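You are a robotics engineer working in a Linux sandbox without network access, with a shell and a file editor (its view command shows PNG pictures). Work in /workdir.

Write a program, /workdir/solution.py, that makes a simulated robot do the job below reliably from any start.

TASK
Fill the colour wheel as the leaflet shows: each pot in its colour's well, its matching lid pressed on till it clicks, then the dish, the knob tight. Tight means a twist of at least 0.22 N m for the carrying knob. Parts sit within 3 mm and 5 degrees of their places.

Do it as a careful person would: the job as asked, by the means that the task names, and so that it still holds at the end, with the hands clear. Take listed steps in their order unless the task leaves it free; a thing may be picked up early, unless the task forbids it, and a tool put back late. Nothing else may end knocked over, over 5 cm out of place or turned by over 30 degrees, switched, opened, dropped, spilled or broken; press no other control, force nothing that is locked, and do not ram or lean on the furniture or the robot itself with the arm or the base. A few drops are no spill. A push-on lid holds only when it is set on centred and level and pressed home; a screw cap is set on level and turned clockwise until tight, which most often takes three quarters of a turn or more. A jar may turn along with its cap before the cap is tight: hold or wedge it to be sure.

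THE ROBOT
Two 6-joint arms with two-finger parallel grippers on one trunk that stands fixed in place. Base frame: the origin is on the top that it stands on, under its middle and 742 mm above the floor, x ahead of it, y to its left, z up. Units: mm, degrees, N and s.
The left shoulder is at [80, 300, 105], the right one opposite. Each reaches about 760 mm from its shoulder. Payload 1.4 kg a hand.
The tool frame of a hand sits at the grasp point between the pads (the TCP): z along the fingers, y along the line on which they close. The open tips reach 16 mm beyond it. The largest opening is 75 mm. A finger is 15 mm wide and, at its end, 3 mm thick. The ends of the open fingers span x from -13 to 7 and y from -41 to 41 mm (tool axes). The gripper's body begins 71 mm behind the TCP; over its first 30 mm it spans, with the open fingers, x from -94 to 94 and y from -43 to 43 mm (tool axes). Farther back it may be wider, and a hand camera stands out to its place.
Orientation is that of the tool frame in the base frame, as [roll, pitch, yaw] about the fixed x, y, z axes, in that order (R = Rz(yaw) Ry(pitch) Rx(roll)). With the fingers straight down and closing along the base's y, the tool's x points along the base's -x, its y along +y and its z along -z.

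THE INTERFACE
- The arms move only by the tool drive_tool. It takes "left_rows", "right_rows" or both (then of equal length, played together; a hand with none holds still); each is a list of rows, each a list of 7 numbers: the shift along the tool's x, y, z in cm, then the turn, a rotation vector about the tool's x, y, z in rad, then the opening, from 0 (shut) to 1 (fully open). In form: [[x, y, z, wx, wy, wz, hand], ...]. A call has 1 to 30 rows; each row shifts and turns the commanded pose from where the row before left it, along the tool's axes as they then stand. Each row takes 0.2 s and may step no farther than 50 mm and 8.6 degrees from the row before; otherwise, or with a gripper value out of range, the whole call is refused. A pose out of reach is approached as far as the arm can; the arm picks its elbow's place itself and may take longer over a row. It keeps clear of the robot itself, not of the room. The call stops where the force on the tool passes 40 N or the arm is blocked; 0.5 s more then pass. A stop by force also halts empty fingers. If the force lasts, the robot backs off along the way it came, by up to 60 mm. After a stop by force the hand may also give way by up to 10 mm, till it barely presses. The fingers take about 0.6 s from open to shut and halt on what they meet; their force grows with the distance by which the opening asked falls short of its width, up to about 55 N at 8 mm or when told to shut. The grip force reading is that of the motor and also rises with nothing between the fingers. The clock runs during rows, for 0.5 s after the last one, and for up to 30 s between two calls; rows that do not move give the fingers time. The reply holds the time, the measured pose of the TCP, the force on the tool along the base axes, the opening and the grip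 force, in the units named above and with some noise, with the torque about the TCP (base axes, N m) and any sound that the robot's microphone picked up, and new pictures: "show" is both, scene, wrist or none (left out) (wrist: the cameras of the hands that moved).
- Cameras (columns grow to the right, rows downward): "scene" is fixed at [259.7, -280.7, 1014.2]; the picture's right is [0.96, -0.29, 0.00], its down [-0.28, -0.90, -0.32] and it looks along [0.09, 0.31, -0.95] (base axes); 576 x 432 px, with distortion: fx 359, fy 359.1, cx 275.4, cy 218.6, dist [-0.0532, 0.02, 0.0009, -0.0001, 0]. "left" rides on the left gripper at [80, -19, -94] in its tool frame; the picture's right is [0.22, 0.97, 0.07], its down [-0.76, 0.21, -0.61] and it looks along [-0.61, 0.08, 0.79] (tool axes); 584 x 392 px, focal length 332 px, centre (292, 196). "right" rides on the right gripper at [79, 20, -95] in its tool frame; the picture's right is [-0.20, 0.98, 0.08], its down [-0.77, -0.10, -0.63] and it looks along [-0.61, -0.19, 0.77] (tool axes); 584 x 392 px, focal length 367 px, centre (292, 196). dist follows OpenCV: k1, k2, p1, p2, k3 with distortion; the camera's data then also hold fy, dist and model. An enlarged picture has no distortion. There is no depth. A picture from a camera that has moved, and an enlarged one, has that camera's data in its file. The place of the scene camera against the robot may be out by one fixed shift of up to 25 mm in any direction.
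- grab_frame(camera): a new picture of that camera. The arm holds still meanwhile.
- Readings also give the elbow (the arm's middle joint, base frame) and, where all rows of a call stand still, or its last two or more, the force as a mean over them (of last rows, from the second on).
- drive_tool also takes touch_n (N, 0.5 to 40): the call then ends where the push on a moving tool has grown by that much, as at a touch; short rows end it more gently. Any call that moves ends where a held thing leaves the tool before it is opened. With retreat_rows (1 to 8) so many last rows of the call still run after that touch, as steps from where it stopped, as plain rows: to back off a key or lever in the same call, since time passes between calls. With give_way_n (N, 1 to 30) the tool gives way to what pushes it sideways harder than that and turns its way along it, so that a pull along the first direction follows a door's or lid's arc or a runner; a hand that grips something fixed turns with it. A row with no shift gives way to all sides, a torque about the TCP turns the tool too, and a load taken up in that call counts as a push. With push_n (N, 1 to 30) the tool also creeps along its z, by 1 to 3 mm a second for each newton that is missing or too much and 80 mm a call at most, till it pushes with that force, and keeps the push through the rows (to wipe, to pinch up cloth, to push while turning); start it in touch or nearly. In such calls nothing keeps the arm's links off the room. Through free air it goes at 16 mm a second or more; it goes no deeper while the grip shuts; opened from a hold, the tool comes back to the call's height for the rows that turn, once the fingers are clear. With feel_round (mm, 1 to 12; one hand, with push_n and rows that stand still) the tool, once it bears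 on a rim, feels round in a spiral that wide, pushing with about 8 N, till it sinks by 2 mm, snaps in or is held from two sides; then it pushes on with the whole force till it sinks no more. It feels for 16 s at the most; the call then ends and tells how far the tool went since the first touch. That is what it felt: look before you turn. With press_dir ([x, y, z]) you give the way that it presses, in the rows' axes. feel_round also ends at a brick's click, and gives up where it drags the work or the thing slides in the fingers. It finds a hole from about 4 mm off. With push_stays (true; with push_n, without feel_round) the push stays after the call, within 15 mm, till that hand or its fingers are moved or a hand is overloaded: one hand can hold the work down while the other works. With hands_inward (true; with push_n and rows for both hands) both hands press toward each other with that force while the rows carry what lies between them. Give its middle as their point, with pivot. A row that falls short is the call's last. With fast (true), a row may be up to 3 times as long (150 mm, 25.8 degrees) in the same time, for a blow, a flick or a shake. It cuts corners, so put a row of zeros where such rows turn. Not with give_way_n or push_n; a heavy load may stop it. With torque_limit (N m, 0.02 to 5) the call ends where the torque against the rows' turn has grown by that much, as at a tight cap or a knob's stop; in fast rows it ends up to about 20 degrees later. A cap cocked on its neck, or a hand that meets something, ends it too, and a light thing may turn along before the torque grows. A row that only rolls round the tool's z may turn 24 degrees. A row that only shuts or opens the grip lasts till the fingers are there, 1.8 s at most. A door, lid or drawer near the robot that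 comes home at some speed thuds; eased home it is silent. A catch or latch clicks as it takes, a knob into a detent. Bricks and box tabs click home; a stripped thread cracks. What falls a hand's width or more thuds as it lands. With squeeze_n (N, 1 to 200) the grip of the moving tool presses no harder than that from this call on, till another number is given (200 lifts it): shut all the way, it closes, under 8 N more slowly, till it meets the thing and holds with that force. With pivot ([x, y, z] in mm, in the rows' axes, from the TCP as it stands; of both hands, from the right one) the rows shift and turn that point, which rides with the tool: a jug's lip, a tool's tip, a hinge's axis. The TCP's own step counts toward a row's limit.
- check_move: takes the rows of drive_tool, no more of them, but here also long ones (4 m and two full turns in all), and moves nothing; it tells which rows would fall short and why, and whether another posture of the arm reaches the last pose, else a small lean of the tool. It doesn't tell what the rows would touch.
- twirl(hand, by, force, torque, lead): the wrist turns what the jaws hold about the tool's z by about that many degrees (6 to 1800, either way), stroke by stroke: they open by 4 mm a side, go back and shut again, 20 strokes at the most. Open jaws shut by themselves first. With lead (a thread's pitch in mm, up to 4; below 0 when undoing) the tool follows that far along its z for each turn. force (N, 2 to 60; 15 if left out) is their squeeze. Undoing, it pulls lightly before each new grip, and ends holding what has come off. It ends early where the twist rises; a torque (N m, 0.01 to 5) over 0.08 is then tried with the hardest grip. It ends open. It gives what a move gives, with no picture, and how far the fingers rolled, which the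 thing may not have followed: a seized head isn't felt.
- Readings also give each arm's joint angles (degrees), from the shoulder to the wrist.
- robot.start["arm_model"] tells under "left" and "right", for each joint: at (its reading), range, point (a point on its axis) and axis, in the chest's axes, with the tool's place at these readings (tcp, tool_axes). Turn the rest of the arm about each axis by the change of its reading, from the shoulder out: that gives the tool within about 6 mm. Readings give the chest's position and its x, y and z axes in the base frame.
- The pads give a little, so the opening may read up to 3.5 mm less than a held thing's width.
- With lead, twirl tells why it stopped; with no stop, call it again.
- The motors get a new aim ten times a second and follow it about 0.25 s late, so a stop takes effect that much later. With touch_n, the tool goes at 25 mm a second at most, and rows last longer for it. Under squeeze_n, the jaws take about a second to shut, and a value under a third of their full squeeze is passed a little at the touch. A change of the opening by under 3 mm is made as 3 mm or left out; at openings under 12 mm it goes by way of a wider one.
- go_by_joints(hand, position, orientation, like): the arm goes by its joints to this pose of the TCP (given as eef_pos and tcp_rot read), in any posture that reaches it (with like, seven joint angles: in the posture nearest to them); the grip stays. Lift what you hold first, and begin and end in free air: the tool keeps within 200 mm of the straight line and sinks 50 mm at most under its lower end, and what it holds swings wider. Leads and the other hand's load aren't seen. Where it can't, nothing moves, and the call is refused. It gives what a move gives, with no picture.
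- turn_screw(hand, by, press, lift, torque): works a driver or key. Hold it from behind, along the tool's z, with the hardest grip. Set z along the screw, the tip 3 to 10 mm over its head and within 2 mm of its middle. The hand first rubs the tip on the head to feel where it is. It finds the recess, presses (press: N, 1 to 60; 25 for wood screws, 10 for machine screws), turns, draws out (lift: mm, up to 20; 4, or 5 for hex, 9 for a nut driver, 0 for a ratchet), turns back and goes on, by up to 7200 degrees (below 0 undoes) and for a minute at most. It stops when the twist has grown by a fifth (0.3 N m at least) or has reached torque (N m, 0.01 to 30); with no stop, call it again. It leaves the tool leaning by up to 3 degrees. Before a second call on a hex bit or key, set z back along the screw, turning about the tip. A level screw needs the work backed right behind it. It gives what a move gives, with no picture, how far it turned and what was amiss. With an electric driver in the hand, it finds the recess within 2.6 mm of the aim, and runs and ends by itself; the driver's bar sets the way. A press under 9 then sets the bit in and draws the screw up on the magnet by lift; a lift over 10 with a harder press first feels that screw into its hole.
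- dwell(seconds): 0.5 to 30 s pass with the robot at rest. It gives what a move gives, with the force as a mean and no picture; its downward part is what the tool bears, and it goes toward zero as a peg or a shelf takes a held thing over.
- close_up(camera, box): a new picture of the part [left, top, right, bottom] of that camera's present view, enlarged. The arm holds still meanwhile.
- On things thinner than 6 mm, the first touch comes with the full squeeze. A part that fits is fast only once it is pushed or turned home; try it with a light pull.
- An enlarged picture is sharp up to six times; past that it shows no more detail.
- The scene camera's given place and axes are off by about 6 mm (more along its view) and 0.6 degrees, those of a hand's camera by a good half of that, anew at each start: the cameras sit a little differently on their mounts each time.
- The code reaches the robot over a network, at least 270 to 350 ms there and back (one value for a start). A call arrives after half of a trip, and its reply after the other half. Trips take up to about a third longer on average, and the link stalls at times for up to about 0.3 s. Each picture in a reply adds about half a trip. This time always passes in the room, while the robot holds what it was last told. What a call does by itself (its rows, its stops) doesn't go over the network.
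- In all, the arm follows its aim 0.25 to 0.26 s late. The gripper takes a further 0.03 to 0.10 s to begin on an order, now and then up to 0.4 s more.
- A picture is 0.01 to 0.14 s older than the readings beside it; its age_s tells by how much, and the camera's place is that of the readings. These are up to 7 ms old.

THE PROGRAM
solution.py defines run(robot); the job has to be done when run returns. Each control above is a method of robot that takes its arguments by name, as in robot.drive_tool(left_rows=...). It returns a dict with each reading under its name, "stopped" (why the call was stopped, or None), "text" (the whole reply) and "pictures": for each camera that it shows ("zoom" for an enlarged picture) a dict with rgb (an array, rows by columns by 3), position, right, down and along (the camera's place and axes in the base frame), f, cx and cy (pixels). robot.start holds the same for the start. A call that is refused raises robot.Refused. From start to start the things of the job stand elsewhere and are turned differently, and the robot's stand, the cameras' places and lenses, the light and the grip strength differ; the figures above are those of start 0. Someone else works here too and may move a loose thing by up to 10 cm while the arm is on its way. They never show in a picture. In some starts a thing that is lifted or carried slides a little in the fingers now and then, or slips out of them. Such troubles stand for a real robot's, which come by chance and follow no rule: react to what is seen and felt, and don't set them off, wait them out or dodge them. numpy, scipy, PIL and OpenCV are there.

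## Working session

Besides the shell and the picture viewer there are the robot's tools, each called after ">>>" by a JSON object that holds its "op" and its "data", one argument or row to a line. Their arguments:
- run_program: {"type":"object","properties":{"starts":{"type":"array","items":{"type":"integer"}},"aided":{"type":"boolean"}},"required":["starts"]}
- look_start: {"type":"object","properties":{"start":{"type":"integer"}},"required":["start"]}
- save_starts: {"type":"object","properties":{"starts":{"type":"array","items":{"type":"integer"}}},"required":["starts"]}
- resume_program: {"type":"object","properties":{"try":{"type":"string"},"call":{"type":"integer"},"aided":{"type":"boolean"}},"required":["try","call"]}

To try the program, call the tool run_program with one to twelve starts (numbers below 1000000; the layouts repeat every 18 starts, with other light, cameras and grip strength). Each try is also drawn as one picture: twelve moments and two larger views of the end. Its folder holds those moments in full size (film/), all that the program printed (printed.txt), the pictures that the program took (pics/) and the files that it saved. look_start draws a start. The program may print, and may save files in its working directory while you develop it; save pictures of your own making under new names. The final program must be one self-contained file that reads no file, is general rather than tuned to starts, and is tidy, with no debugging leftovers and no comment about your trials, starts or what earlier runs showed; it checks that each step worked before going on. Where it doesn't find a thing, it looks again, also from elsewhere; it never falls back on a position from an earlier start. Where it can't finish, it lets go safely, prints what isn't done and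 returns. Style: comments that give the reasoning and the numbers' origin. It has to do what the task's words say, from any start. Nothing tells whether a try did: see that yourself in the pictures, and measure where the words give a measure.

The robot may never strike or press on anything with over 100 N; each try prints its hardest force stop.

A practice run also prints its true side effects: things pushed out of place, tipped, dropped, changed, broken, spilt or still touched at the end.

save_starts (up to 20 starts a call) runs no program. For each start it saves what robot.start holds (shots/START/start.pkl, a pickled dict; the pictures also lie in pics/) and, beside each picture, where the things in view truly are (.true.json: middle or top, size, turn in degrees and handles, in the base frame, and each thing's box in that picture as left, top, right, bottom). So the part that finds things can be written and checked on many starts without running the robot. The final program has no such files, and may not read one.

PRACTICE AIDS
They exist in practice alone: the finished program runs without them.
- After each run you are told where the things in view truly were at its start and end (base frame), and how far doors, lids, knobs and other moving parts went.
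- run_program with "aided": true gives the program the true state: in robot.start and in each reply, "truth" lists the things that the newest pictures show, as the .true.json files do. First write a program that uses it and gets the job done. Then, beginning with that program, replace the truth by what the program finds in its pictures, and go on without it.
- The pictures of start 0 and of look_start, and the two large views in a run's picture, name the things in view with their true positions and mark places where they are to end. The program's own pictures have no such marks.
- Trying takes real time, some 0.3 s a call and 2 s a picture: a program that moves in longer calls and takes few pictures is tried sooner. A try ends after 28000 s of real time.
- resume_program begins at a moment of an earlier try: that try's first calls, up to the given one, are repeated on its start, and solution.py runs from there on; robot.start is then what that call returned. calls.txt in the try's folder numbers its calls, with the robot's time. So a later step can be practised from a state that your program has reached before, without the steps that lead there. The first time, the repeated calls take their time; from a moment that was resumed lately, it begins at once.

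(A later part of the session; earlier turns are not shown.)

```bash
cd /workdir && sed -n 520,1010p solution.py
```

```text
class Dish(Thing):
    SOLIDS = [(15.3, 0, 23.4), (75, 0, 15.8)]
    GRIP, ENTRY, PERIOD = 13.0, 32.6, 45  # it is held by its hub, above its eight ribs
    DOUBT = (5.5, 5.5)

    def sketch(self, eye):
        parts = [cylinder_end(eye, 74, 4, -1, WHITE)]
        if eye[2] > 30:
            parts += [ring(75, 15.8, -AROUND, WHITE), ring(71.5, 15.8, AROUND, WHITE), ring(4.35, 23.4, AROUND, WHITE)[::2]]
        return parts

    def squared(self, view, pose):
        """The leaflet shows the ribs pointing at the wells. Their tops are thin bright lines."""
        headings = np.arange(0, 360, 0.5)
        pixels = view.pixels(apply(pose, self.scale * (np.arange(30, 60, 3)[:, None, None] * spoke(headings) + 12.5 * Z)))
        ridges = -gaussian_filter1d(sample(view.rgb, pixels) @ WHITE, 2.5, order=2, mode="wrap")
        ridges *= minimum_filter1d(sample(view.clear, pixels), 15, mode="wrap")
        return pose @ turn(Z, headings[ridges.sum(0).reshape(8, -1).sum(0).argmax()])

    def likeness(self, view):
        """Table and wall may be as white as it is, but they have no ribs and rim."""
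        light = cv2.GaussianBlur(view.rgb, (0, 0), 1).min(-1)
        lines = view.clear * (cv2.morphologyEx(light, cv2.MORPH_TOPHAT, np.ones((9, 9))) > 18)
        white = view.clear * np.clip((light - 70) / 40, 0, 1) * (norm(chroma(view.rgb)) < 0.15 * light)
        return white * np.minimum(cv2.GaussianBlur(lines * white, (0, 0), 10) / 0.05, 1)


class Knob(Cap):
    SOLIDS = [(17.8, 6, 27.4), (12, 0, 6)]
    GRIP, ENTRY, REST = 9.0, 9.2, 6.9

    def sketch(self, eye):
        parts = [cylinder_end(eye, 17.3, 6.2, -1, self.tint), flanks(eye, 17.5, 6, 26, self.tint),
                 cylinder_end(eye, 16.6, 27.6, 1, self.tint)]
        if eye[2] > 40:
            # Its top is lighter or darker than its side, as the light falls.
            parts.append(ring(16.1, 27.6, -AROUND, WHITE, AROUND @ eye > 25, EITHER_WAY))
        return parts

    def shade(self, view, pose):
        """The bore is narrow and easily missed, so its darkest part counts for all."""
        rings = view.rings(pose @ shift(Z), np.array([1, 2.5, 4, 7, 8.5]), WHITE)
        return 2 * np.percentile(np.append(rings[:3], 1), 15) / rings[3:].mean(0)

    def likeness(self, view):
        """Brown is a dark, dull orange."""
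        rgb = cv2.GaussianBlur(view.rgb, (0, 0), 1.2)
        strength = norm(chroma(rgb)) / (rgb.max(-1) + 15)
        dull = np.clip((strength - 0.12) / 0.08, 0, 1) * np.clip((160 - rgb.max(-1)) / 40, 0, 1)
        return view.clear * dull * np.clip((22 - angle(chroma(rgb), BROWN)) / 10, 0, 1)


class Wheel(Thing):
    FACE, WELL_FLOOR, COLLAR, STUD = 26.7, 15.7, 67.7, 100.3
    WELLS = 81.5 * spoke(-45 * np.arange(8))
    SOLIDS = [(111, 0, FACE), (17, FACE, COLLAR), (5, COLLAR, STUD)]

    def sketch(self, eye):
        parts = []
        for k, tint in enumerate(TINTS):
            well = ring(21.3, self.FACE, AROUND, tint)[::2]
            well["at"] += self.WELLS[k]
            border, rim = spoke(22.5 - 45 * k), spoke(np.arange(-18, 19, 3) - 45 * k)
            line = np.arange(32, 105, 5)[:, None] * border + self.FACE * Z
            parts += [well, edges(line, border, np.cross(Z, border), unit(tint + TINTS[k - 1]), 2.0),
                      edges(108.4 * rim + self.FACE * Z, np.cross(Z, rim), -rim, tint)]
        return parts

    def sector(self, k):
        """The corners of the kth colour's part of the face."""
        return apply(self.pose, self.scale * (np.r_[111 * spoke(np.linspace(-23, 23, 5) - 45 * k), [0 * Z]] + self.FACE * Z))

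    def spot(self, view, around, extent, turns):
        """Matches the sectors' hues in a plan of the picture; gives the best pose near around."""
        wide, near = np.arange(-extent - 108, extent + 109, 4), np.arange(-108, 109, 4)
        hues = sample(view.hues(), view.pixels(apply(around, plan_grid(wide, wide, self.FACE))))
        face = plan_grid(near, near, 0)
        matches = []
        for yaw in turns:
            sector = np.round((yaw - heading(face)) / 45).astype(int) % 8
            in_well = norm(face - apply(turn(Z, yaw), self.WELLS)[sector]) < 21
            painted = (norm(face) > 25) & (norm(face) < 107) & ~in_well
            pattern = painted[..., None] * (TINTS[sector] - TINTS.mean(0))
            likeness = cv2.matchTemplate(hues, pattern.astype(np.float32), cv2.TM_CCORR)
            i, j = np.unravel_index(likeness.argmax(), likeness.shape)
            matches.append((likeness.max(), 4 * i - extent, 4 * j - extent, yaw))
        _, x, y, yaw = max(matches)
        return around @ shift([x, y, 0]) @ turn(Z, yaw)


# ---------------------------------------------------------------------------
# An arm. Its readings are degrees and millimetres out, so it carries its own corrections,
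# which Scene.calibrate finds from pictures of the wheel.
# ---------------------------------------------------------------------------

WIDEST = 75.0
# Friction holds each joint this many degrees behind its command.
STICTION = np.array([0.07, 0.18, 0.15, 0.5, 0.5, 0.55])
# Measured by pressing on the table: 450 N m / rad at the big joints, 11 at the wrist; here in N mm / degree^2.
STIFFNESS = np.array([137, 137, 137, 3.5, 3.5, 3.5])
# Raised over its own foot, out of the other arm's way.
PARKED = np.array([0.0, -10, 50, 80, 0, 0])
# A finger is a wedge with its front edge at x = 7. Traced in the hand cameras' pictures,
# from the tip up: (z, x of the back edge, thickness).
FINGER = np.array([(16, -4.3, 2.7), (11, -9.7, 3.4), (0, -17.9, 4.9), (-12, -26.9, 7), (-24, -45, 12), (-35, -62, 16.7), (-48, -92, 26)])
PADDING = 0.65  # the pads stand this far proud of the fingers
# The point of the pads that goes on a thing's axis: 4.5 short of the tip, mid-wedge.
PAD = np.array([0, 0, 11.5])
# Balls (x, y, z, radius) that cover the links in the scene camera's pictures, in the axes of wrist and elbow.
WRIST_BALLS = np.array([(68, 0, -WRIST, 45)])
FOREARM_BALLS = np.array([(0, 0, 0, 75), (20, 0, 55, 65), (95, 0, 60, 55), (170, 0, 60, 52), (*FOREARM, 55)])


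def finger_corners(width):
    """The corners of both fingers and of the rail that carries them, in the tool frame."""
    corners = np.array([(x, width / 2 + PADDING + y, z) for z, back, thick in FINGER for x in (back, 7) for y in (0, thick)])
    rail = np.array([(x, y, z) for x in (-92, 9) for y in (-66, 66) for z in (-80, -50)])
    return corners, corners * [1, -1, 1], rail


def open_fingers(eye):
    """The open fingers' silhouette: down the back edge, over the tip and up the outer edge."""
    knots = np.array([(back, 0, z) for z, back, _ in FINGER[3::-1]] + [(6, 0, 16), (6, 2.7, 16)]
                     + [(7, thick, z) for z, _, thick in FINGER[2:6]]) + (WIDEST / 2 + PADDING) * Y
    inwards = [Y] * 4 + [-Z] + [-Y] * 4
    return np.concatenate([edges(np.linspace(a, b, 6)[1:-1] * mirror, unit(b - a) * mirror, inward * mirror, -WHITE)
                           for a, b, inward in zip(knots, knots[1:], inwards) for mirror in (1, 1 - 2 * Y)])


def hand_balls(width, camera):
    """Balls (x, y, z, radius) that fill the hand. Those far from the tips have 4 mm to spare."""
    balls = [(x, side * (width / 2 + PADDING + thick / 2), z - 1.5, thick / 2)
             for (z, back, thick), count in zip(FINGER, (2, 3, 4, 4, 4, 4, 5))
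             for x in np.linspace(back + thick / 2, 7 - thick / 2, count) for side in (-1, 1)]
    balls += [(x, y, -69, 21) for x in (-80, -55, -30, -5) for y in (-31, 0, 31)]
    balls += [(-44, 0, -110, 38), (-44, 0, -166, 52), (-78, 0, -94, 24)]
    housing = apply(camera, -12 * Z)
    balls += [(*housing, 24), (45, housing[1], -113, 16), (15, housing[1], -116, 16)]
    return np.array(balls)


def camera_pose(picture):
    pose = shift(picture["position"])
    pose[:3, :3] = Rotation.from_matrix(np.c_[picture["right"], picture["down"], picture["along"]]).as_matrix()
    return pose


def paced(path):
    """Rows along a path of postures, slow at both ends and well within 50 mm and 8.6 degrees each."""
    poses = forward(path)
    steps = inv(poses[:-1]) @ poses[1:]
    turns = np.degrees(Rotation.from_matrix(steps[:, :3, :3]).magnitude())
    sizes = np.max([norm(steps[:, :3, 3]) / 24, turns / 4.5, abs(np.diff(path, axis=0)).max(1) / 5], 0)
    return resampled(path, sizes, np.sin(np.linspace(0, np.pi / 2, int(sizes.sum()) + 3)[1:]) ** 2)


class Arm:
    def __init__(self, robot, side):
        self.robot, self.side = robot, side
        self.mount = shift([*robot.start["arm_model"][side]["point"][0][:2], 0])
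        self.foot = self.mount
        self.offsets = np.zeros(6)
        self.lag = np.zeros(6)
        self.balance = np.ones(3)
        self.opening = WIDEST
        self.station = PARKED  # where it stays while the other arm moves
        self.load = self.hold = None  # the held thing and its pose in the tool frame
        self.shunned = []  # postures that have been tried for the present part
        self.clicks = 0  # how many it has heard
        self.read(robot.start)
        self.camera = self.bracket = inv(self.tool) @ camera_pose(robot.start["pictures"][side])

    def read(self, reply):
        pose = shift(reply[self.side + "_eef_pos"])
        pose[:3, :3] = Rotation.from_euler("xyz", reply[self.side + "_tcp_rot"], degrees=True).as_matrix()
        self.q = backward(inv(self.mount) @ pose)
        self.width = reply[self.side + "_width"]
        self.pictures = dict(reply["pictures"])
        self.force = np.array(reply.get(self.side + "_mean force", reply[self.side + "_ft_force"]))
        self.twist = reply[self.side + "_torque"][2]
        return reply

    def pose(self, q):
        return self.foot @ forward(q + self.offsets)

    def posture(self, pose):
        return backward(inv(self.foot) @ pose) - self.offsets

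    @property
    def tool(self):
        return self.pose(self.q)

    @property
    def held(self):
        return self.tool @ self.hold

    def balls(self, q, width, laden):
        """Centres and radii of balls that fill the hand, the forearm and, if laden, the load."""
        _, elbow, wrist, _, tool = (self.foot @ link for link in links(q + self.offsets))
        hand = hand_balls(width, self.camera)
        if laden and self.load:
            hand = np.r_[hand, np.pad(np.concatenate(self.load.bodies(self.hold))[::3], ((0, 0), (0, 1)))]
        centres = [apply(link, balls[:, :3]) for link, balls in ((tool, hand), (wrist, WRIST_BALLS), (elbow, FOREARM_BALLS))]
        return np.concatenate(centres, -2), np.r_[hand, WRIST_BALLS, FOREARM_BALLS][:, 3]

    def stump(self):
        """Its foot plate and first joints, as cylinders (pose, radius, low, high), as large as check_move takes them to be."""
        plate = [(self.foot @ shift(y * Y), 45, 0, 62) for y in (-72, -24, 24, 72)]
        return plate + [(self.foot, 52, 0, 140)]

    def limbs(self, q):
        """The rest of the arm in this posture, as cylinders."""
        shoulder, elbow, wrist, _, tool = (self.foot @ link for link in links(q + self.offsets))
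        forearm = standing(elbow[:3, 3], wrist[:3, 3] - elbow[:3, 3])
        return [(shoulder, 42, 0, 305), (forearm, 45, 0, 295), (tool, 105, -230, -45), (tool, 60, -45, 16)]

    def view(self, picture, past_fingers=True):
        view = View(picture, self.tool @ self.camera, self.balance)
        if past_fingers:
            view = view.behind([apply(self.tool, corners) for corners in finger_corners(self.width)], 5)
            view = view.behind(self.load.bodies(self.held) if self.load else [])
        view.arm, view.q = self, self.q
        return view

    def picture(self):
        """The picture that came with the last move, or else a new one."""
        if self.side not in self.pictures:
            self.play([self.q], show="wrist")
        return self.pictures.pop(self.side)

    def look(self):
        return self.view(self.picture())

    def find_fingers(self, views):
        """Corrects the camera's seat by the open fingers, which alone are dark in all these views."""
        view = copy.copy(views[0])
        brightest = np.max([view.rgb for view in views], (0, 3))
        view.rgb = np.dstack([np.minimum(brightest, 130)] * 3)
        view.pose, view.clear = self.bracket, np.ones_like(view.clear)
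        seat, met, seen = fit(open_fingers, [view], np.eye(4), [8] * 3 + [0.3] * 3, 12)
        if met > 0.7 * seen:
            self.camera = self.bracket = inv(seat) @ self.bracket

    def send(self, aims, **options):
        """Takes the commanded posture from the first of these through the others, one a row."""
        poses = forward(aims)
        rows = [np.r_[step[:3, 3] / 10, np.radians(turn_vector(step)), self.opening / WIDEST].tolist()
                for step in inv(poses[:-1]) @ poses[1:]]
        for first in range(0, len(rows), 30):
            try:
                reply = self.read(self.robot.drive_tool(**{self.side + "_rows": rows[first:first + 30]}, **options))
            except self.robot.Refused as refusal:
                raise Trouble(f"a move was refused ({refusal})") from refusal
            self.clicks += "snap" in reply["text"]
            if self.load and self.width < self.load.width - 10:
                lost, self.load = self.load, None
                lost.last_seen, lost.fallen = self.tool[:3, 3], True
                raise Trouble(f"the {lost.name} slipped out")
            if reply["stopped"]:
                return reply
        if "out of reach" in reply["text"] and norm((forward(self.q) - poses[-1])[:3, 3]) > 8:
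            raise Trouble("the robot was in its own way")
        return reply

    def play(self, postures, **options):
        """Drives through these postures. Gives the last reply."""
        aims, before = [self.q + self.lag], self.q
        for q in postures:
            # Leading each joint by its friction makes a long move end within about 2 mm.
            self.lag = np.clip(self.lag + 0.1 * (q - before), -STICTION, STICTION)
            aims.append(q + self.lag)
            before = q
        return self.send(aims, **options)

    def line(self, *poses, pace=8.0, rest=0, **options):
        """Goes straight through these poses, by pace mm a row, and rests for some rows."""
        path = []
        for start, end in zip((self.tool, *poses), poses):
            step = gap(start, end)
            count = int(max(norm(step[:3]) / pace, norm(step[3:]) / 4)) + 1
            path += [nudge(start, step * (k + 1) / count) for k in range(count)]
        postures = self.posture(np.array(path + path[-1:] * rest))
        if leeway(postures).min() < min(-2.5, leeway(self.q) - 0.5):
            raise Trouble("a pose is out of reach")
        return self.play(postures, **options)

    def shift_by(self, *steps, pace=2.0, **options):
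        """Fine steps of the TCP or the load, by the three big joints alone, since the wrist sticks most."""
        tip = self.hold if self.load else np.eye(4)
        postures, aim = [self.q], (self.tool @ tip)[:3, 3]
        for step in steps:
            count = int(norm(step) / pace) + 1
            for _ in range(count):
                aim = aim + step / count
                here, *beside = (self.pose(postures[-1] + 0.1 * np.eye(4, 6, -1)) @ tip)[:, :3, 3]
                slopes = 10 * (beside - here)
                turns = np.linalg.solve(slopes @ slopes.T + 0.05 * np.eye(3), slopes @ (aim - here))
                postures.append(postures[-1] + np.r_[turns, 0, 0, 0])
        return self.play(postures[1:] + postures[-1:], **options)

    def settle(self, point, within):
        """Creeps up on a point close by, but not against a push."""
        rest = self.force
        for _ in range(4):
            step = point - self.tool[:3, 3]
            if norm(step) > within and norm(self.force - rest) < 9:
                self.shift_by(np.clip(0.85 * step, -3, 3))

    def fingers(self, opening, **options):
        self.opening = min(opening, WIDEST)
        return self.play([self.q] * 2, **options)

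    def bear_down(self, force):
        """Presses down harder and harder until something clicks, then eases off.

        Left alone, the soft wrist would send up to half of the push sideways, so each joint
        is led by as much as it gives under a push that is plumb.
        """
        start = aim = self.q + self.lag
        rest, clicks = self.force, self.clicks
        for share in (0.3, 0.55, 0.75, 0.9, 1, 1, 1):
            slopes = 10 * (apply(self.pose(self.q + 0.1 * np.eye(6)), [PAD])[:, 0] - apply(self.tool, PAD))
            step = slopes @ np.clip(self.force - rest - share * force * Z, -10, 10) / STIFFNESS
            if self.send(aim + np.minimum(np.arange(6) / 3, 1)[:, None] * step)["stopped"]:
                return  # after a stop the robot has eased off by itself
            aim = aim + step
            if self.clicks > clicks:
                break
        self.send(np.linspace(aim, start, 8))

    def press(self, force, rows, then=(), **options):
        """Creeps straight down (up, for a force below 0) until it pushes that hard; then goes on through some poses.

        In free air it goes 1.6 mm a row.
        """
        way = (-np.sign(force) * self.tool[2, :3]).tolist()
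        return self.play([self.q] * rows + [self.posture(pose) for pose in then], push_n=abs(force), press_dir=way, **options)

    def touch_down(self, force, depth, **options):
        """Lowers the load until it bears on something, which is to be expected this far below."""
        for rows in (5 + max(int(depth / 2), 0), 5, 5):
            self.press(force, rows, **options)
            if self.force[2] > 0.4 * force:
                break


# ---------------------------------------------------------------------------
# The scene. Its origin is where the wheel first stands, on top of the mat.
# ---------------------------------------------------------------------------

TABLE = -11.3  # the mat's thickness
SURE = 0.45  # a true outline meets edges along 0.6 to 0.9 of its length, a false one along up to 0.4


def box_distance(beyond):
    """Signed distance to a box, from how far a point lies beyond each pair of its sides."""
    return norm(np.maximum(beyond, 0)) + np.minimum(beyond.max(-1), 0)


def cylinder_distance(points, radius, low, high):
    heights = points[..., 2]
    return box_distance(np.stack([np.hypot(points[..., 0], points[..., 1]) - radius, np.maximum(low - heights, heights - high)], -1))


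def convincing(met, seen):
    """The share of an outline that met edges, marked down where little of it was in sight."""
    return met / (seen + 12)


class Scene:
    def __init__(self, arms):
        self.arms = arms
        self.wheel = wheel = Wheel("wheel")
        wheel.pose, wheel.home = np.eye(4), True
        self.pots = [Pot(f"{colour} pot", tint, wheel, well + Wheel.WELL_FLOOR * Z)
                     for colour, tint, well in zip(COLOURS, TINTS, Wheel.WELLS)]
        self.lids = [Lid(f"{colour} lid", pot.tint, pot, 30.2 * Z) for colour, pot in zip(COLOURS, self.pots)]
        self.dish = Dish("dish", 3 * WHITE, wheel, Wheel.COLLAR * Z)
        self.knob = Knob("knob", BROWN - 0.45 * WHITE, self.dish, 23.4 * Z)
        self.parts = [*self.pots, *self.lids, self.dish, self.knob]
        self.sightings = []
        self.blocked = []  # spots on the mat that turned out not to be free
        self.chance = np.random.default_rng(0)
        self.mat = np.eye(4)
        self.mat_half = np.array([180.0, 370])
        self.wall = 410.0
        # The robot's base frame. Until the wheel is seen, the origin is the middle of the arms' reach.
        self.stand = shift(-450 * X)
        for arm in arms:
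            arm.foot = self.stand @ arm.mount

    def standing_about(self, but=()):
        return [thing for thing in (self.wheel, *self.parts) if thing.pose is not None and thing not in but]

    def unblocked(self, view, thing, pose):
        """The view with whatever stands between the camera and this thing masked out."""
        if thing is self.wheel:
            return view.behind(thing.bodies(pose)[1:] + [body for other in self.standing_about([thing]) for body in other.bodies()])
        distance = norm(thing.middle(pose) - view.eye)
        bodies = [body for other in self.standing_about([thing]) for body in other.bodies()
                  if norm(body.mean(0) - view.eye) < distance]
        disc = self.wheel.bodies()[0]
        if norm((pose - self.wheel.pose)[:2, 3]) < self.wheel.radius:
            bodies = [body for body in bodies if not np.array_equal(body, disc)]
        return view.behind(bodies, 2)

    def other(self, arm):
        return self.arms[arm is self.arms[0]]

    def measure(self, thing, view, pose, spread, reach):
        """A thing's pose as this view has it, fitted from a guess, and how convincing it is."""
        view = self.unblocked(view, thing, pose)
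        pose, met, seen = fit(thing.outline, [view], pose, spread, reach)
        return pose, convincing(met, seen) - self.off_colour(thing, view, pose)

    def off_colour(self, thing, view, pose):
        """A mark-down for a pot or lid whose colour comes nearer to that of another."""
        if thing is self.dish:
            return 0.15  # having no colour, it finds false edges more easily
        colours = view.colours(apply(pose, thing.skin(apply(inv(pose), view.eye))))
        if thing is self.knob or not len(colours):
            return 0
        apart = angle(chroma(np.median(colours, 0)), np.array([thing.tint] + [pot.tint for pot in self.pots]))
        return max(apart[0] - apart.min(), apart[0] - 20) / 50

    def in_sight(self, thing, view, pose):
        """What shows of the outline of the wheel or of a thing on it."""
        outline = thing.outline(apply(inv(pose), view.eye))
        points = apply(pose, outline["at"])
        proud = apply(inv(self.wheel.pose), points)[:, 2] > Wheel.FACE * thing.scale - 0.5
        return outline[proud & self.unblocked(view, thing, pose).sees(points)]

    def measure_together(self, things, view, spread, reach):
        """The pose of the first of these things, by all of them as one body, and how convincing it is."""
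        pose = things[0].pose
        outline = np.concatenate([carried(inv(pose) @ thing.pose, self.in_sight(thing, view, thing.pose)) for thing in things])
        pose, met, seen = fit(lambda eye: outline, [view], pose, spread, reach)
        return pose, convincing(met, seen)

    def move_wheel(self, pose):
        """What is on the wheel goes with it."""
        change = pose @ inv(self.wheel.pose)
        for thing in [self.wheel] + [part for part in self.parts if part.home]:
            thing.pose = change @ thing.pose

    # --- Calibration ---

    def sight_wheel(self, view, extent, turns=(0,)):
        """The wheel's pose as this view has it, sought within extent of the known one, or None."""
        pose = self.wheel.spot(view, self.wheel.pose, extent, turns)
        pose, met, seen = fit(self.wheel.outline, [self.unblocked(view, self.wheel, pose)], pose, [20] * 3 + [5] * 3, 10)
        return pose if met > 100 and convincing(met, seen) > 0.6 else None

    def add_sighting(self, view, pose):
        outline = self.wheel.outline(view.eye)[::2]
        at, pixels, normal, found = self.unblocked(view, self.wheel, pose).find(outline, pose, 0.8)
        good = found & (norm(pixels - view.pixels(apply(pose, at))) < 1)
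        self.sightings.append((view, at[good] / self.wheel.scale, pixels[good], normal[good]))

    def calibrate(self):
        """Fits the joints' offsets, the feet, the cameras' seats and the kit's size to the sightings."""
        arm_doubt = np.r_[0.1, [2.5] * 5, [6] * 3, [1.5] * 3, [0.4] * 3, [0.35] * 3]
        doubt = np.r_[0.03, [40] * 3, 1, 1, 8, arm_doubt, arm_doubt]

        def misses(guess):
            values = guess * doubt
            for thing in (self.wheel, *self.parts):
                thing.scale = 1 + values[0]
            for arm, (offsets, foot, camera) in zip(self.arms, values[7:].reshape(2, 3, 6)):
                arm.offsets, arm.camera = offsets, nudge(np.eye(4), camera) @ arm.bracket
                arm.foot = nudge(nudge(self.stand, values[1:7]) @ arm.mount, foot)
                views = [sighting[0] for sighting in self.sightings if sighting[0].arm is arm]
                for view, tool in zip(views, arm.pose(np.array([view.q for view in views] + [arm.q]))):
                    view.pose = tool @ arm.camera
            # A picture's edges share the joints' play, so each counts as if it were 8 px out.
            return np.concatenate([guess] + [((view.pixels(at * self.wheel.scale) - pixels) * normal).sum(1) / 8
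                                             for view, at, pixels, normal in self.sightings])

        misses(least_squares(misses, 0 * doubt, ftol=1e-4).x)  # leaves the best guess in force

    def learn_colours(self, views):
        """Takes each camera's colour cast from the wheel's white middle, and the hues from its sectors."""
        def colour(views, points):
            points = (points + Wheel.FACE * Z) * self.wheel.scale
            views = [self.unblocked(view, self.wheel, self.wheel.pose) for view in views]
            return np.median(np.concatenate([view.colours(points) for view in views]), 0)

        for arm in self.arms:
            own = [view for view in views if view.arm is arm]
            white = colour(own, 21 * AROUND)
            arm.balance = white.mean() / white
```

>>> {"op": "run_program", "data": {
  "starts": [228,229,230,231,232,233]
}}

```text
start 228: the program ran to its end; ended at 1650 s after 627 calls; force stops 0; side effects: none; picture: runs/053_start228/film.png
truly, at the start (base frame, mm): red paint pot middle [488.0, -50.0, 24.0], turned 25.0 degrees; orange paint pot middle [432.0, 448.0, 24.0], turned -59.0 degrees; yellow paint pot middle [361.0, 511.0, 12.0], turned 110.0 degrees; green paint pot middle [560.0, 239.0, 24.0], turned -30.0 degrees; teal paint pot middle [444.0, 304.0, 24.0], turned 25.0 degrees; blue paint pot middle [276.0, 448.0, 24.0], turned 108.0 degrees; purple paint pot middle [514.0, 407.0, 24.0], turned 46.0 degrees; pink paint pot middle [388.0, 371.0, 24.0], turned -161.0 degrees; mixing dish middle [538.0, -157.0, 17.0], turned -116.0 degrees; red pot lid middle [257.0, 2.0, 8.0], turned 180.0 degrees; orange pot lid middle [311.0, -289.0, 6.0], turned -119.0 degrees; yellow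 pot lid middle [239.0, 72.0, 8.0], turned -136.0 degrees; green pot lid middle [286.0, -44.0, 12.0], turned 27.0 degrees; teal pot lid middle [244.0, 172.0, 12.0], turned 53.0 degrees; blue pot lid middle [392.0, -202.0, 12.0], turned 155.0 degrees; pink pot lid middle [356.0, -40.0, 12.0], turned 86.0 degrees
truly, at the end (base frame, mm): red paint pot middle [501.0, 138.0, 39.0], turned 26.0 degrees; orange paint pot middle [491.0, 79.0, 39.0], turned -90.0 degrees; yellow paint pot middle [442.0, 44.0, 39.0], turned 20.0 degrees; green paint pot middle [383.0, 53.0, 39.0], turned -60.0 degrees; teal paint pot middle [347.0, 103.0, 39.0], turned -26.0 degrees; blue paint pot middle [358.0, 163.0, 39.0], turned 69.0 degrees; purple paint pot middle [407.0, 197.0, 39.0], turned 16.0 degrees; pink paint pot middle [465.0, 187.0, 39.0], turned 159.0 degrees; mixing dish middle [425.0, 121.0, 83.0], turned -75.0 degrees; red pot lid middle [501.0, 138.0, 57.0], turned -91.0 degrees; orange pot lid middle [491.0, 79.0, 57.0], turned -26.0 degrees; yellow pot lid middle [442.0, 44.0, 57.0], turned -38.0 degrees; green pot lid middle [383.0, 53.0, 57.0], turned 87.0 degrees; teal pot lid middle [347.0, 103.0, 57.0], turned 65.0 degrees; blue pot lid middle [358.0, 163.0, 57.0], turned -165.0 degrees; purple pot lid middle [407.0, 197.0, 57.0], turned -152.0 degrees
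The colour wheel is filled and its knob is tight.

start 229: the program ran to its end; ended at 1721 s after 661 calls; force stops 0; side effects: none; picture: runs/053_start229/film.png
truly, at the start (base frame, mm): red paint pot middle [451.0, 278.0, 23.0], turned -74.0 degrees; orange paint pot middle [670.0, 132.0, 23.0], turned -10.0 degrees; yellow paint pot middle [661.0, 20.0, 23.0], turned 56.0 degrees; green paint pot middle [564.0, 316.0, 23.0], turned -15.0 degrees; teal paint pot middle [420.0, 321.0, 23.0], turned 123.0 degrees; blue paint pot middle [329.0, -18.0, 23.0], turned 78.0 degrees; purple paint pot middle [644.0, 239.0, 23.0], turned -62.0 degrees; pink paint pot middle [329.0, 124.0, 11.0], turned 153.0 degrees; mixing dish middle [511.0, -316.0, 16.0], turned 52.0 degrees; red pot lid middle [307.0, -236.0, 10.0], turned 55.0 degrees; orange pot lid middle [411.0, 172.0, 10.0], turned 46.0 degrees; yellow pot lid middle [323.0, -422.0, 6.0], turned 74.0 degrees; green pot lid middle [329.0, 46.0, 7.0], turned -61.0 degrees; teal pot lid middle [279.0, -398.0, 10.0], turned 29.0 degrees; blue pot lid middle [365.0, -378.0, 10.0], turned 176.0 degrees; purple pot lid middle [408.0, -242.0, 10.0], turned 163.0 degrees
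truly, at the end (base frame, mm): red paint pot middle [579.0, -73.0, 39.0], turned -53.0 degrees; orange paint pot middle [544.0, -125.0, 39.0], turned -23.0 degrees; yellow paint pot middle [482.0, -137.0, 39.0], turned 56.0 degrees; green paint pot middle [430.0, -102.0, 39.0], turned -146.0 degrees; teal paint pot middle [418.0, -40.0, 39.0], turned 82.0 degrees; blue paint pot middle [453.0, 12.0, 39.0], turned 119.0 degrees; purple paint pot middle [515.0, 25.0, 39.0], turned -132.0 degrees; pink paint pot middle [567.0, -11.0, 39.0], turned 154.0 degrees; mixing dish middle [498.0, -57.0, 85.0], turned 73.0 degrees; red pot lid middle [579.0, -73.0, 57.0], turned 54.0 degrees; orange pot lid middle [544.0, -125.0, 57.0], turned 29.0 degrees; yellow pot lid middle [482.0, -137.0, 57.0], turned 165.0 degrees; green pot lid middle [430.0, -102.0, 57.0], turned -168.0 degrees; teal pot lid middle [418.0, -40.0, 57.0], turned 90.0 degrees; blue pot lid middle [453.0, 12.0, 57.0], turned -134.0 degrees; purple pot lid middle [515.0, 25.0, 57.0], turned 173.0 degrees
Trying again, as the purple pot slipped out.
The colour wheel is filled and its knob is tight.

start 230: the program ran to its end; ended at 1679 s after 650 calls; force stops 0; side effects: none; picture: runs/053_start230/film.png
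truly, at the start (base frame, mm): red paint pot middle [267.0, 316.0, 18.0], turned -71.0 degrees; orange paint pot middle [259.0, 207.0, 18.0], turned -114.0 degrees; yellow paint pot middle [581.0, 317.0, 24.0], turned -17.0 degrees; green paint pot middle [474.0, 376.0, 24.0], turned -119.0 degrees; teal paint pot middle [320.0, 189.0, 24.0], turned -17.0 degrees; blue paint pot middle [526.0, -172.0, 24.0], turned 178.0 degrees; purple paint pot middle [468.0, 167.0, 24.0], turned -179.0 degrees; pink paint pot middle [350.0, 399.0, 24.0], turned -169.0 degrees; mixing dish middle [534.0, -302.0, 17.0], turned 62.0 degrees; red pot lid middle [445.0, -191.0, 12.0], turned -60.0 degrees; orange pot lid middle [374.0, -264.0, 12.0], turned 113.0 degrees; yellow pot lid middle [349.0, -179.0, 12.0], turned -149.0 degrees; green pot lid middle [277.0, -30.0, 12.0], turned -83.0 degrees; teal pot lid middle [326.0, -310.0, 12.0], turned -9.0 degrees; purple pot lid middle [266.0, 141.0, 8.0], turned 99.0 degrees; pink pot lid middle [268.0, -346.0, 12.0], turned -82.0 degrees
truly, at the end (base frame, mm): orange paint pot middle [507.0, -39.0, 39.0], turned 153.0 degrees; yellow paint pot middle [450.0, -60.0, 39.0], turned -58.0 degrees; green paint pot middle [396.0, -36.0, 39.0], turned -159.0 degrees; teal paint pot middle [375.0, 19.0, 39.0], turned -38.0 degrees; blue paint pot middle [400.0, 73.0, 39.0], turned -121.0 degrees; mixing dish middle [453.0, 17.0, 83.0], turned 95.0 degrees; red pot lid middle [531.0, 14.0, 56.0], turned -29.0 degrees; orange pot lid middle [507.0, -39.0, 56.0], turned 133.0 degrees; yellow pot lid middle [450.0, -60.0, 56.0], turned -140.0 degrees; green pot lid middle [396.0, -36.0, 56.0], turned -113.0 degrees; teal pot lid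 middle [375.0, 19.0, 56.0], turned 39.0 degrees; blue pot lid middle [400.0, 73.0, 56.0], turned -124.0 degrees; purple pot lid middle [455.0, 95.0, 56.0], turned 72.0 degrees; pink pot lid middle [509.0, 71.0, 56.0], turned -51.0 degrees; carrying knob middle [453.0, 17.0, 107.0], turned 159.0 degrees
Trying again, as the red pot is not where it was.
The colour wheel is filled and its knob is tight.

start 231: the program ran to its end; ended at 1627 s after 648 calls; force stops 0; side effects: none; picture: runs/053_start231/film.png
truly, at the start (base frame, mm): red paint pot middle [616.0, 145.0, 28.0], turned 68.0 degrees; yellow paint pot middle [497.0, 363.0, 28.0], turned -10.0 degrees; green paint pot middle [361.0, 249.0, 28.0], turned 48.0 degrees; teal paint pot middle [455.0, 292.0, 28.0], turned 153.0 degrees; blue paint pot middle [498.0, 213.0, 28.0], turned 159.0 degrees; purple paint pot middle [523.0, 272.0, 28.0], turned -173.0 degrees; pink paint pot middle [300.0, 189.0, 28.0], turned 159.0 degrees; mixing dish middle [602.0, -232.0, 21.0], turned -164.0 degrees; red pot lid middle [354.0, -252.0, 16.0], turned 172.0 degrees; orange pot lid middle [331.0, -86.0, 16.0], turned 130.0 degrees; green pot lid middle [392.0, -95.0, 16.0], turned 173.0 degrees; teal pot lid middle [437.0, -275.0, 16.0], turned 73.0 degrees; blue pot lid middle [455.0, -192.0, 16.0], turned -175.0 degrees; purple pot lid middle [357.0, -321.0, 16.0], turned -141.0 degrees; pink pot lid middle [352.0, -161.0, 16.0], turned 111.0 degrees; carrying knob middle [448.0, -342.0, 12.0], turned 115.0 degrees
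truly, at the end (base frame, mm): orange paint pot middle [530.0, 12.0, 44.0], turned -101.0 degrees; yellow paint pot middle [475.0, -20.0, 44.0], turned -51.0 degrees; green paint pot middle [414.0, -2.0, 44.0], turned 20.0 degrees; teal paint pot middle [383.0, 51.0, 44.0], turned 83.0 degrees; blue paint pot middle [400.0, 113.0, 44.0], turned 98.0 degrees; purple paint pot middle [455.0, 144.0, 44.0], turned -177.0 degrees; mixing dish middle [465.0, 62.0, 90.0], turned -125.0 degrees; red pot lid middle [547.0, 71.0, 62.0], turned 172.0 degrees; orange pot lid middle [530.0, 12.0, 62.0], turned 130.0 degrees; yellow pot lid middle [475.0, -20.0, 62.0], turned 49.0 degrees; green pot lid middle [414.0, -2.0, 62.0], turned -156.0 degrees; teal pot lid middle [383.0, 51.0, 62.0], turned 145.0 degrees; blue pot lid middle [400.0, 113.0, 62.0], turned -125.0 degrees; purple pot lid middle [455.0, 144.0, 62.0], turned -92.0 degrees; pink pot lid middle [516.0, 127.0, 62.0], turned 131.0 degrees; carrying knob middle [465.0, 62.0, 116.0], turned -164.0 degrees
The colour wheel is filled and its knob is tight.

start 232: the program ran to its end; ended at 1546 s after 609 calls; force stops 0; side effects: none; picture: runs/053_start232/film.png
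truly, at the start (base frame, mm): red paint pot middle [247.0, 283.0, 14.0], turned -59.0 degrees; orange paint pot middle [635.0, -17.0, 25.0], turned 42.0 degrees; yellow paint pot middle [603.0, 271.0, 25.0], turned -173.0 degrees; green paint pot middle [240.0, 355.0, 19.0], turned 97.0 degrees; teal paint pot middle [365.0, 291.0, 25.0], turned 61.0 degrees; blue paint pot middle [347.0, 370.0, 25.0], turned 163.0 degrees; purple paint pot middle [303.0, 152.0, 25.0], turned 57.0 degrees; pink paint pot middle [437.0, 399.0, 25.0], turned 62.0 degrees; mixing dish middle [568.0, -267.0, 19.0], turned 18.0 degrees; red pot lid middle [346.0, -261.0, 13.0], turned 171.0 degrees; orange pot lid middle [407.0, -338.0, 13.0], turned 16.0 degrees; yellow pot lid middle [299.0, 14.0, 13.0], turned -110.0 degrees; green pot lid middle [311.0, 58.0, 13.0], turned -36.0 degrees; teal pot lid middle [464.0, -220.0, 13.0], turned -103.0 degrees; blue pot lid middle [477.0, -319.0, 13.0], turned -171.0 degrees; purple pot lid middle [343.0, -100.0, 13.0], turned 5.0 degrees
truly, at the end (base frame, mm): red paint pot middle [552.0, 49.0, 41.0], turned -37.0 degrees; orange paint pot middle [535.0, -8.0, 41.0], turned 31.0 degrees; yellow paint pot middle [481.0, -37.0, 41.0], turned 158.0 degrees; green paint pot middle [422.0, -21.0, 41.0], turned 6.0 degrees; teal paint pot middle [392.0, 34.0, 41.0], turned 21.0 degrees; blue paint pot middle [410.0, 93.0, 41.0], turned 112.0 degrees; purple paint pot middle [465.0, 122.0, 41.0], turned 67.0 degrees; pink paint pot middle [523.0, 104.0, 41.0], turned 21.0 degrees; mixing dish middle [472.0, 42.0, 86.0], turned 46.0 degrees; red pot lid middle [552.0, 49.0, 59.0], turned 171.0 degrees; orange pot lid middle [535.0, -8.0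, 59.0], turned 56.0 degrees; yellow pot lid middle [481.0, -37.0, 59.0], turned -131.0 degrees; green pot lid middle [422.0, -21.0, 59.0], turned -16.0 degrees; teal pot lid middle [392.0, 34.0, 59.0], turned -61.0 degrees; blue pot lid middle [410.0, 93.0, 59.0], turned -131.0 degrees; purple pot lid middle [465.0, 122.0, 59.0], turned 14.0 degrees
The colour wheel is filled and its knob is tight.

start 233: the program ran to its end; ended at 1547 s after 590 calls; force stops 0; side effects: none; picture: runs/053_start233/film.png
truly, at the start (base frame, mm): red paint pot middle [603.0, 131.0, 28.0], turned 55.0 degrees; orange paint pot middle [497.0, 412.0, 28.0], turned -110.0 degrees; yellow paint pot middle [549.0, 302.0, 28.0], turned -37.0 degrees; green paint pot middle [584.0, -15.0, 28.0], turned 102.0 degrees; teal paint pot middle [293.0, 228.0, 28.0], turned -107.0 degrees; blue paint pot middle [313.0, 310.0, 28.0], turned -125.0 degrees; purple paint pot middle [229.0, 464.0, 16.0], turned -131.0 degrees; pink paint pot middle [480.0, 266.0, 28.0], turned 95.0 degrees; mixing dish middle [623.0, -186.0, 21.0], turned 129.0 degrees; red pot lid middle [413.0, -182.0, 16.0], turned 144.0 degrees; orange pot lid middle [366.0, -251.0, 16.0], turned -16.0 degrees; yellow pot lid middle [478.0, -130.0, 16.0], turned 1.0 degrees; green pot lid middle [374.0, -115.0, 16.0], turned 165.0 degrees; teal pot lid middle [277.0, 64.0, 16.0], turned 46.0 degrees; blue pot lid middle [309.0, 13.0, 16.0], turned -99.0 degrees; purple pot lid middle [352.0, -187.0, 16.0], turned 147.0 degrees
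truly, at the end (base frame, mm): orange paint pot middle [515.0, 62.0, 43.0], turned -129.0 degrees; yellow paint pot middle [465.0, 26.0, 43.0], turned -47.0 degrees; green paint pot middle [404.0, 37.0, 43.0], turned 113.0 degrees; teal paint pot middle [368.0, 86.0, 43.0], turned -126.0 degrees; blue paint pot middle [379.0, 148.0, 43.0], turned -162.0 degrees; purple paint pot middle [430.0, 183.0, 43.0], turned 87.0 degrees; mixing dish middle [447.0, 105.0, 89.0], turned 174.0 degrees; red pot lid middle [526.0, 122.0, 62.0], turned 144.0 degrees; orange pot lid middle [515.0, 62.0, 62.0], turned 13.0 degrees; yellow pot lid middle [465.0, 26.0, 62.0], turned 2.0 degrees; green pot lid middle [404.0, 37.0, 62.0], turned 174.0 degrees; teal pot lid middle [368.0, 86.0, 62.0], turned 95.0 degrees; blue pot lid middle [379.0, 148.0, 62.0], turned -37.0 degrees; purple pot lid middle [430.0, 183.0, 62.0], turned -162.0 degrees; pink pot lid middle [491.0, 173.0, 62.0], turned -33.0 degrees; carrying knob middle [447.0, 104.0, 114.0], turned 56.0 degrees
The colour wheel is filled and its knob is tight.
```

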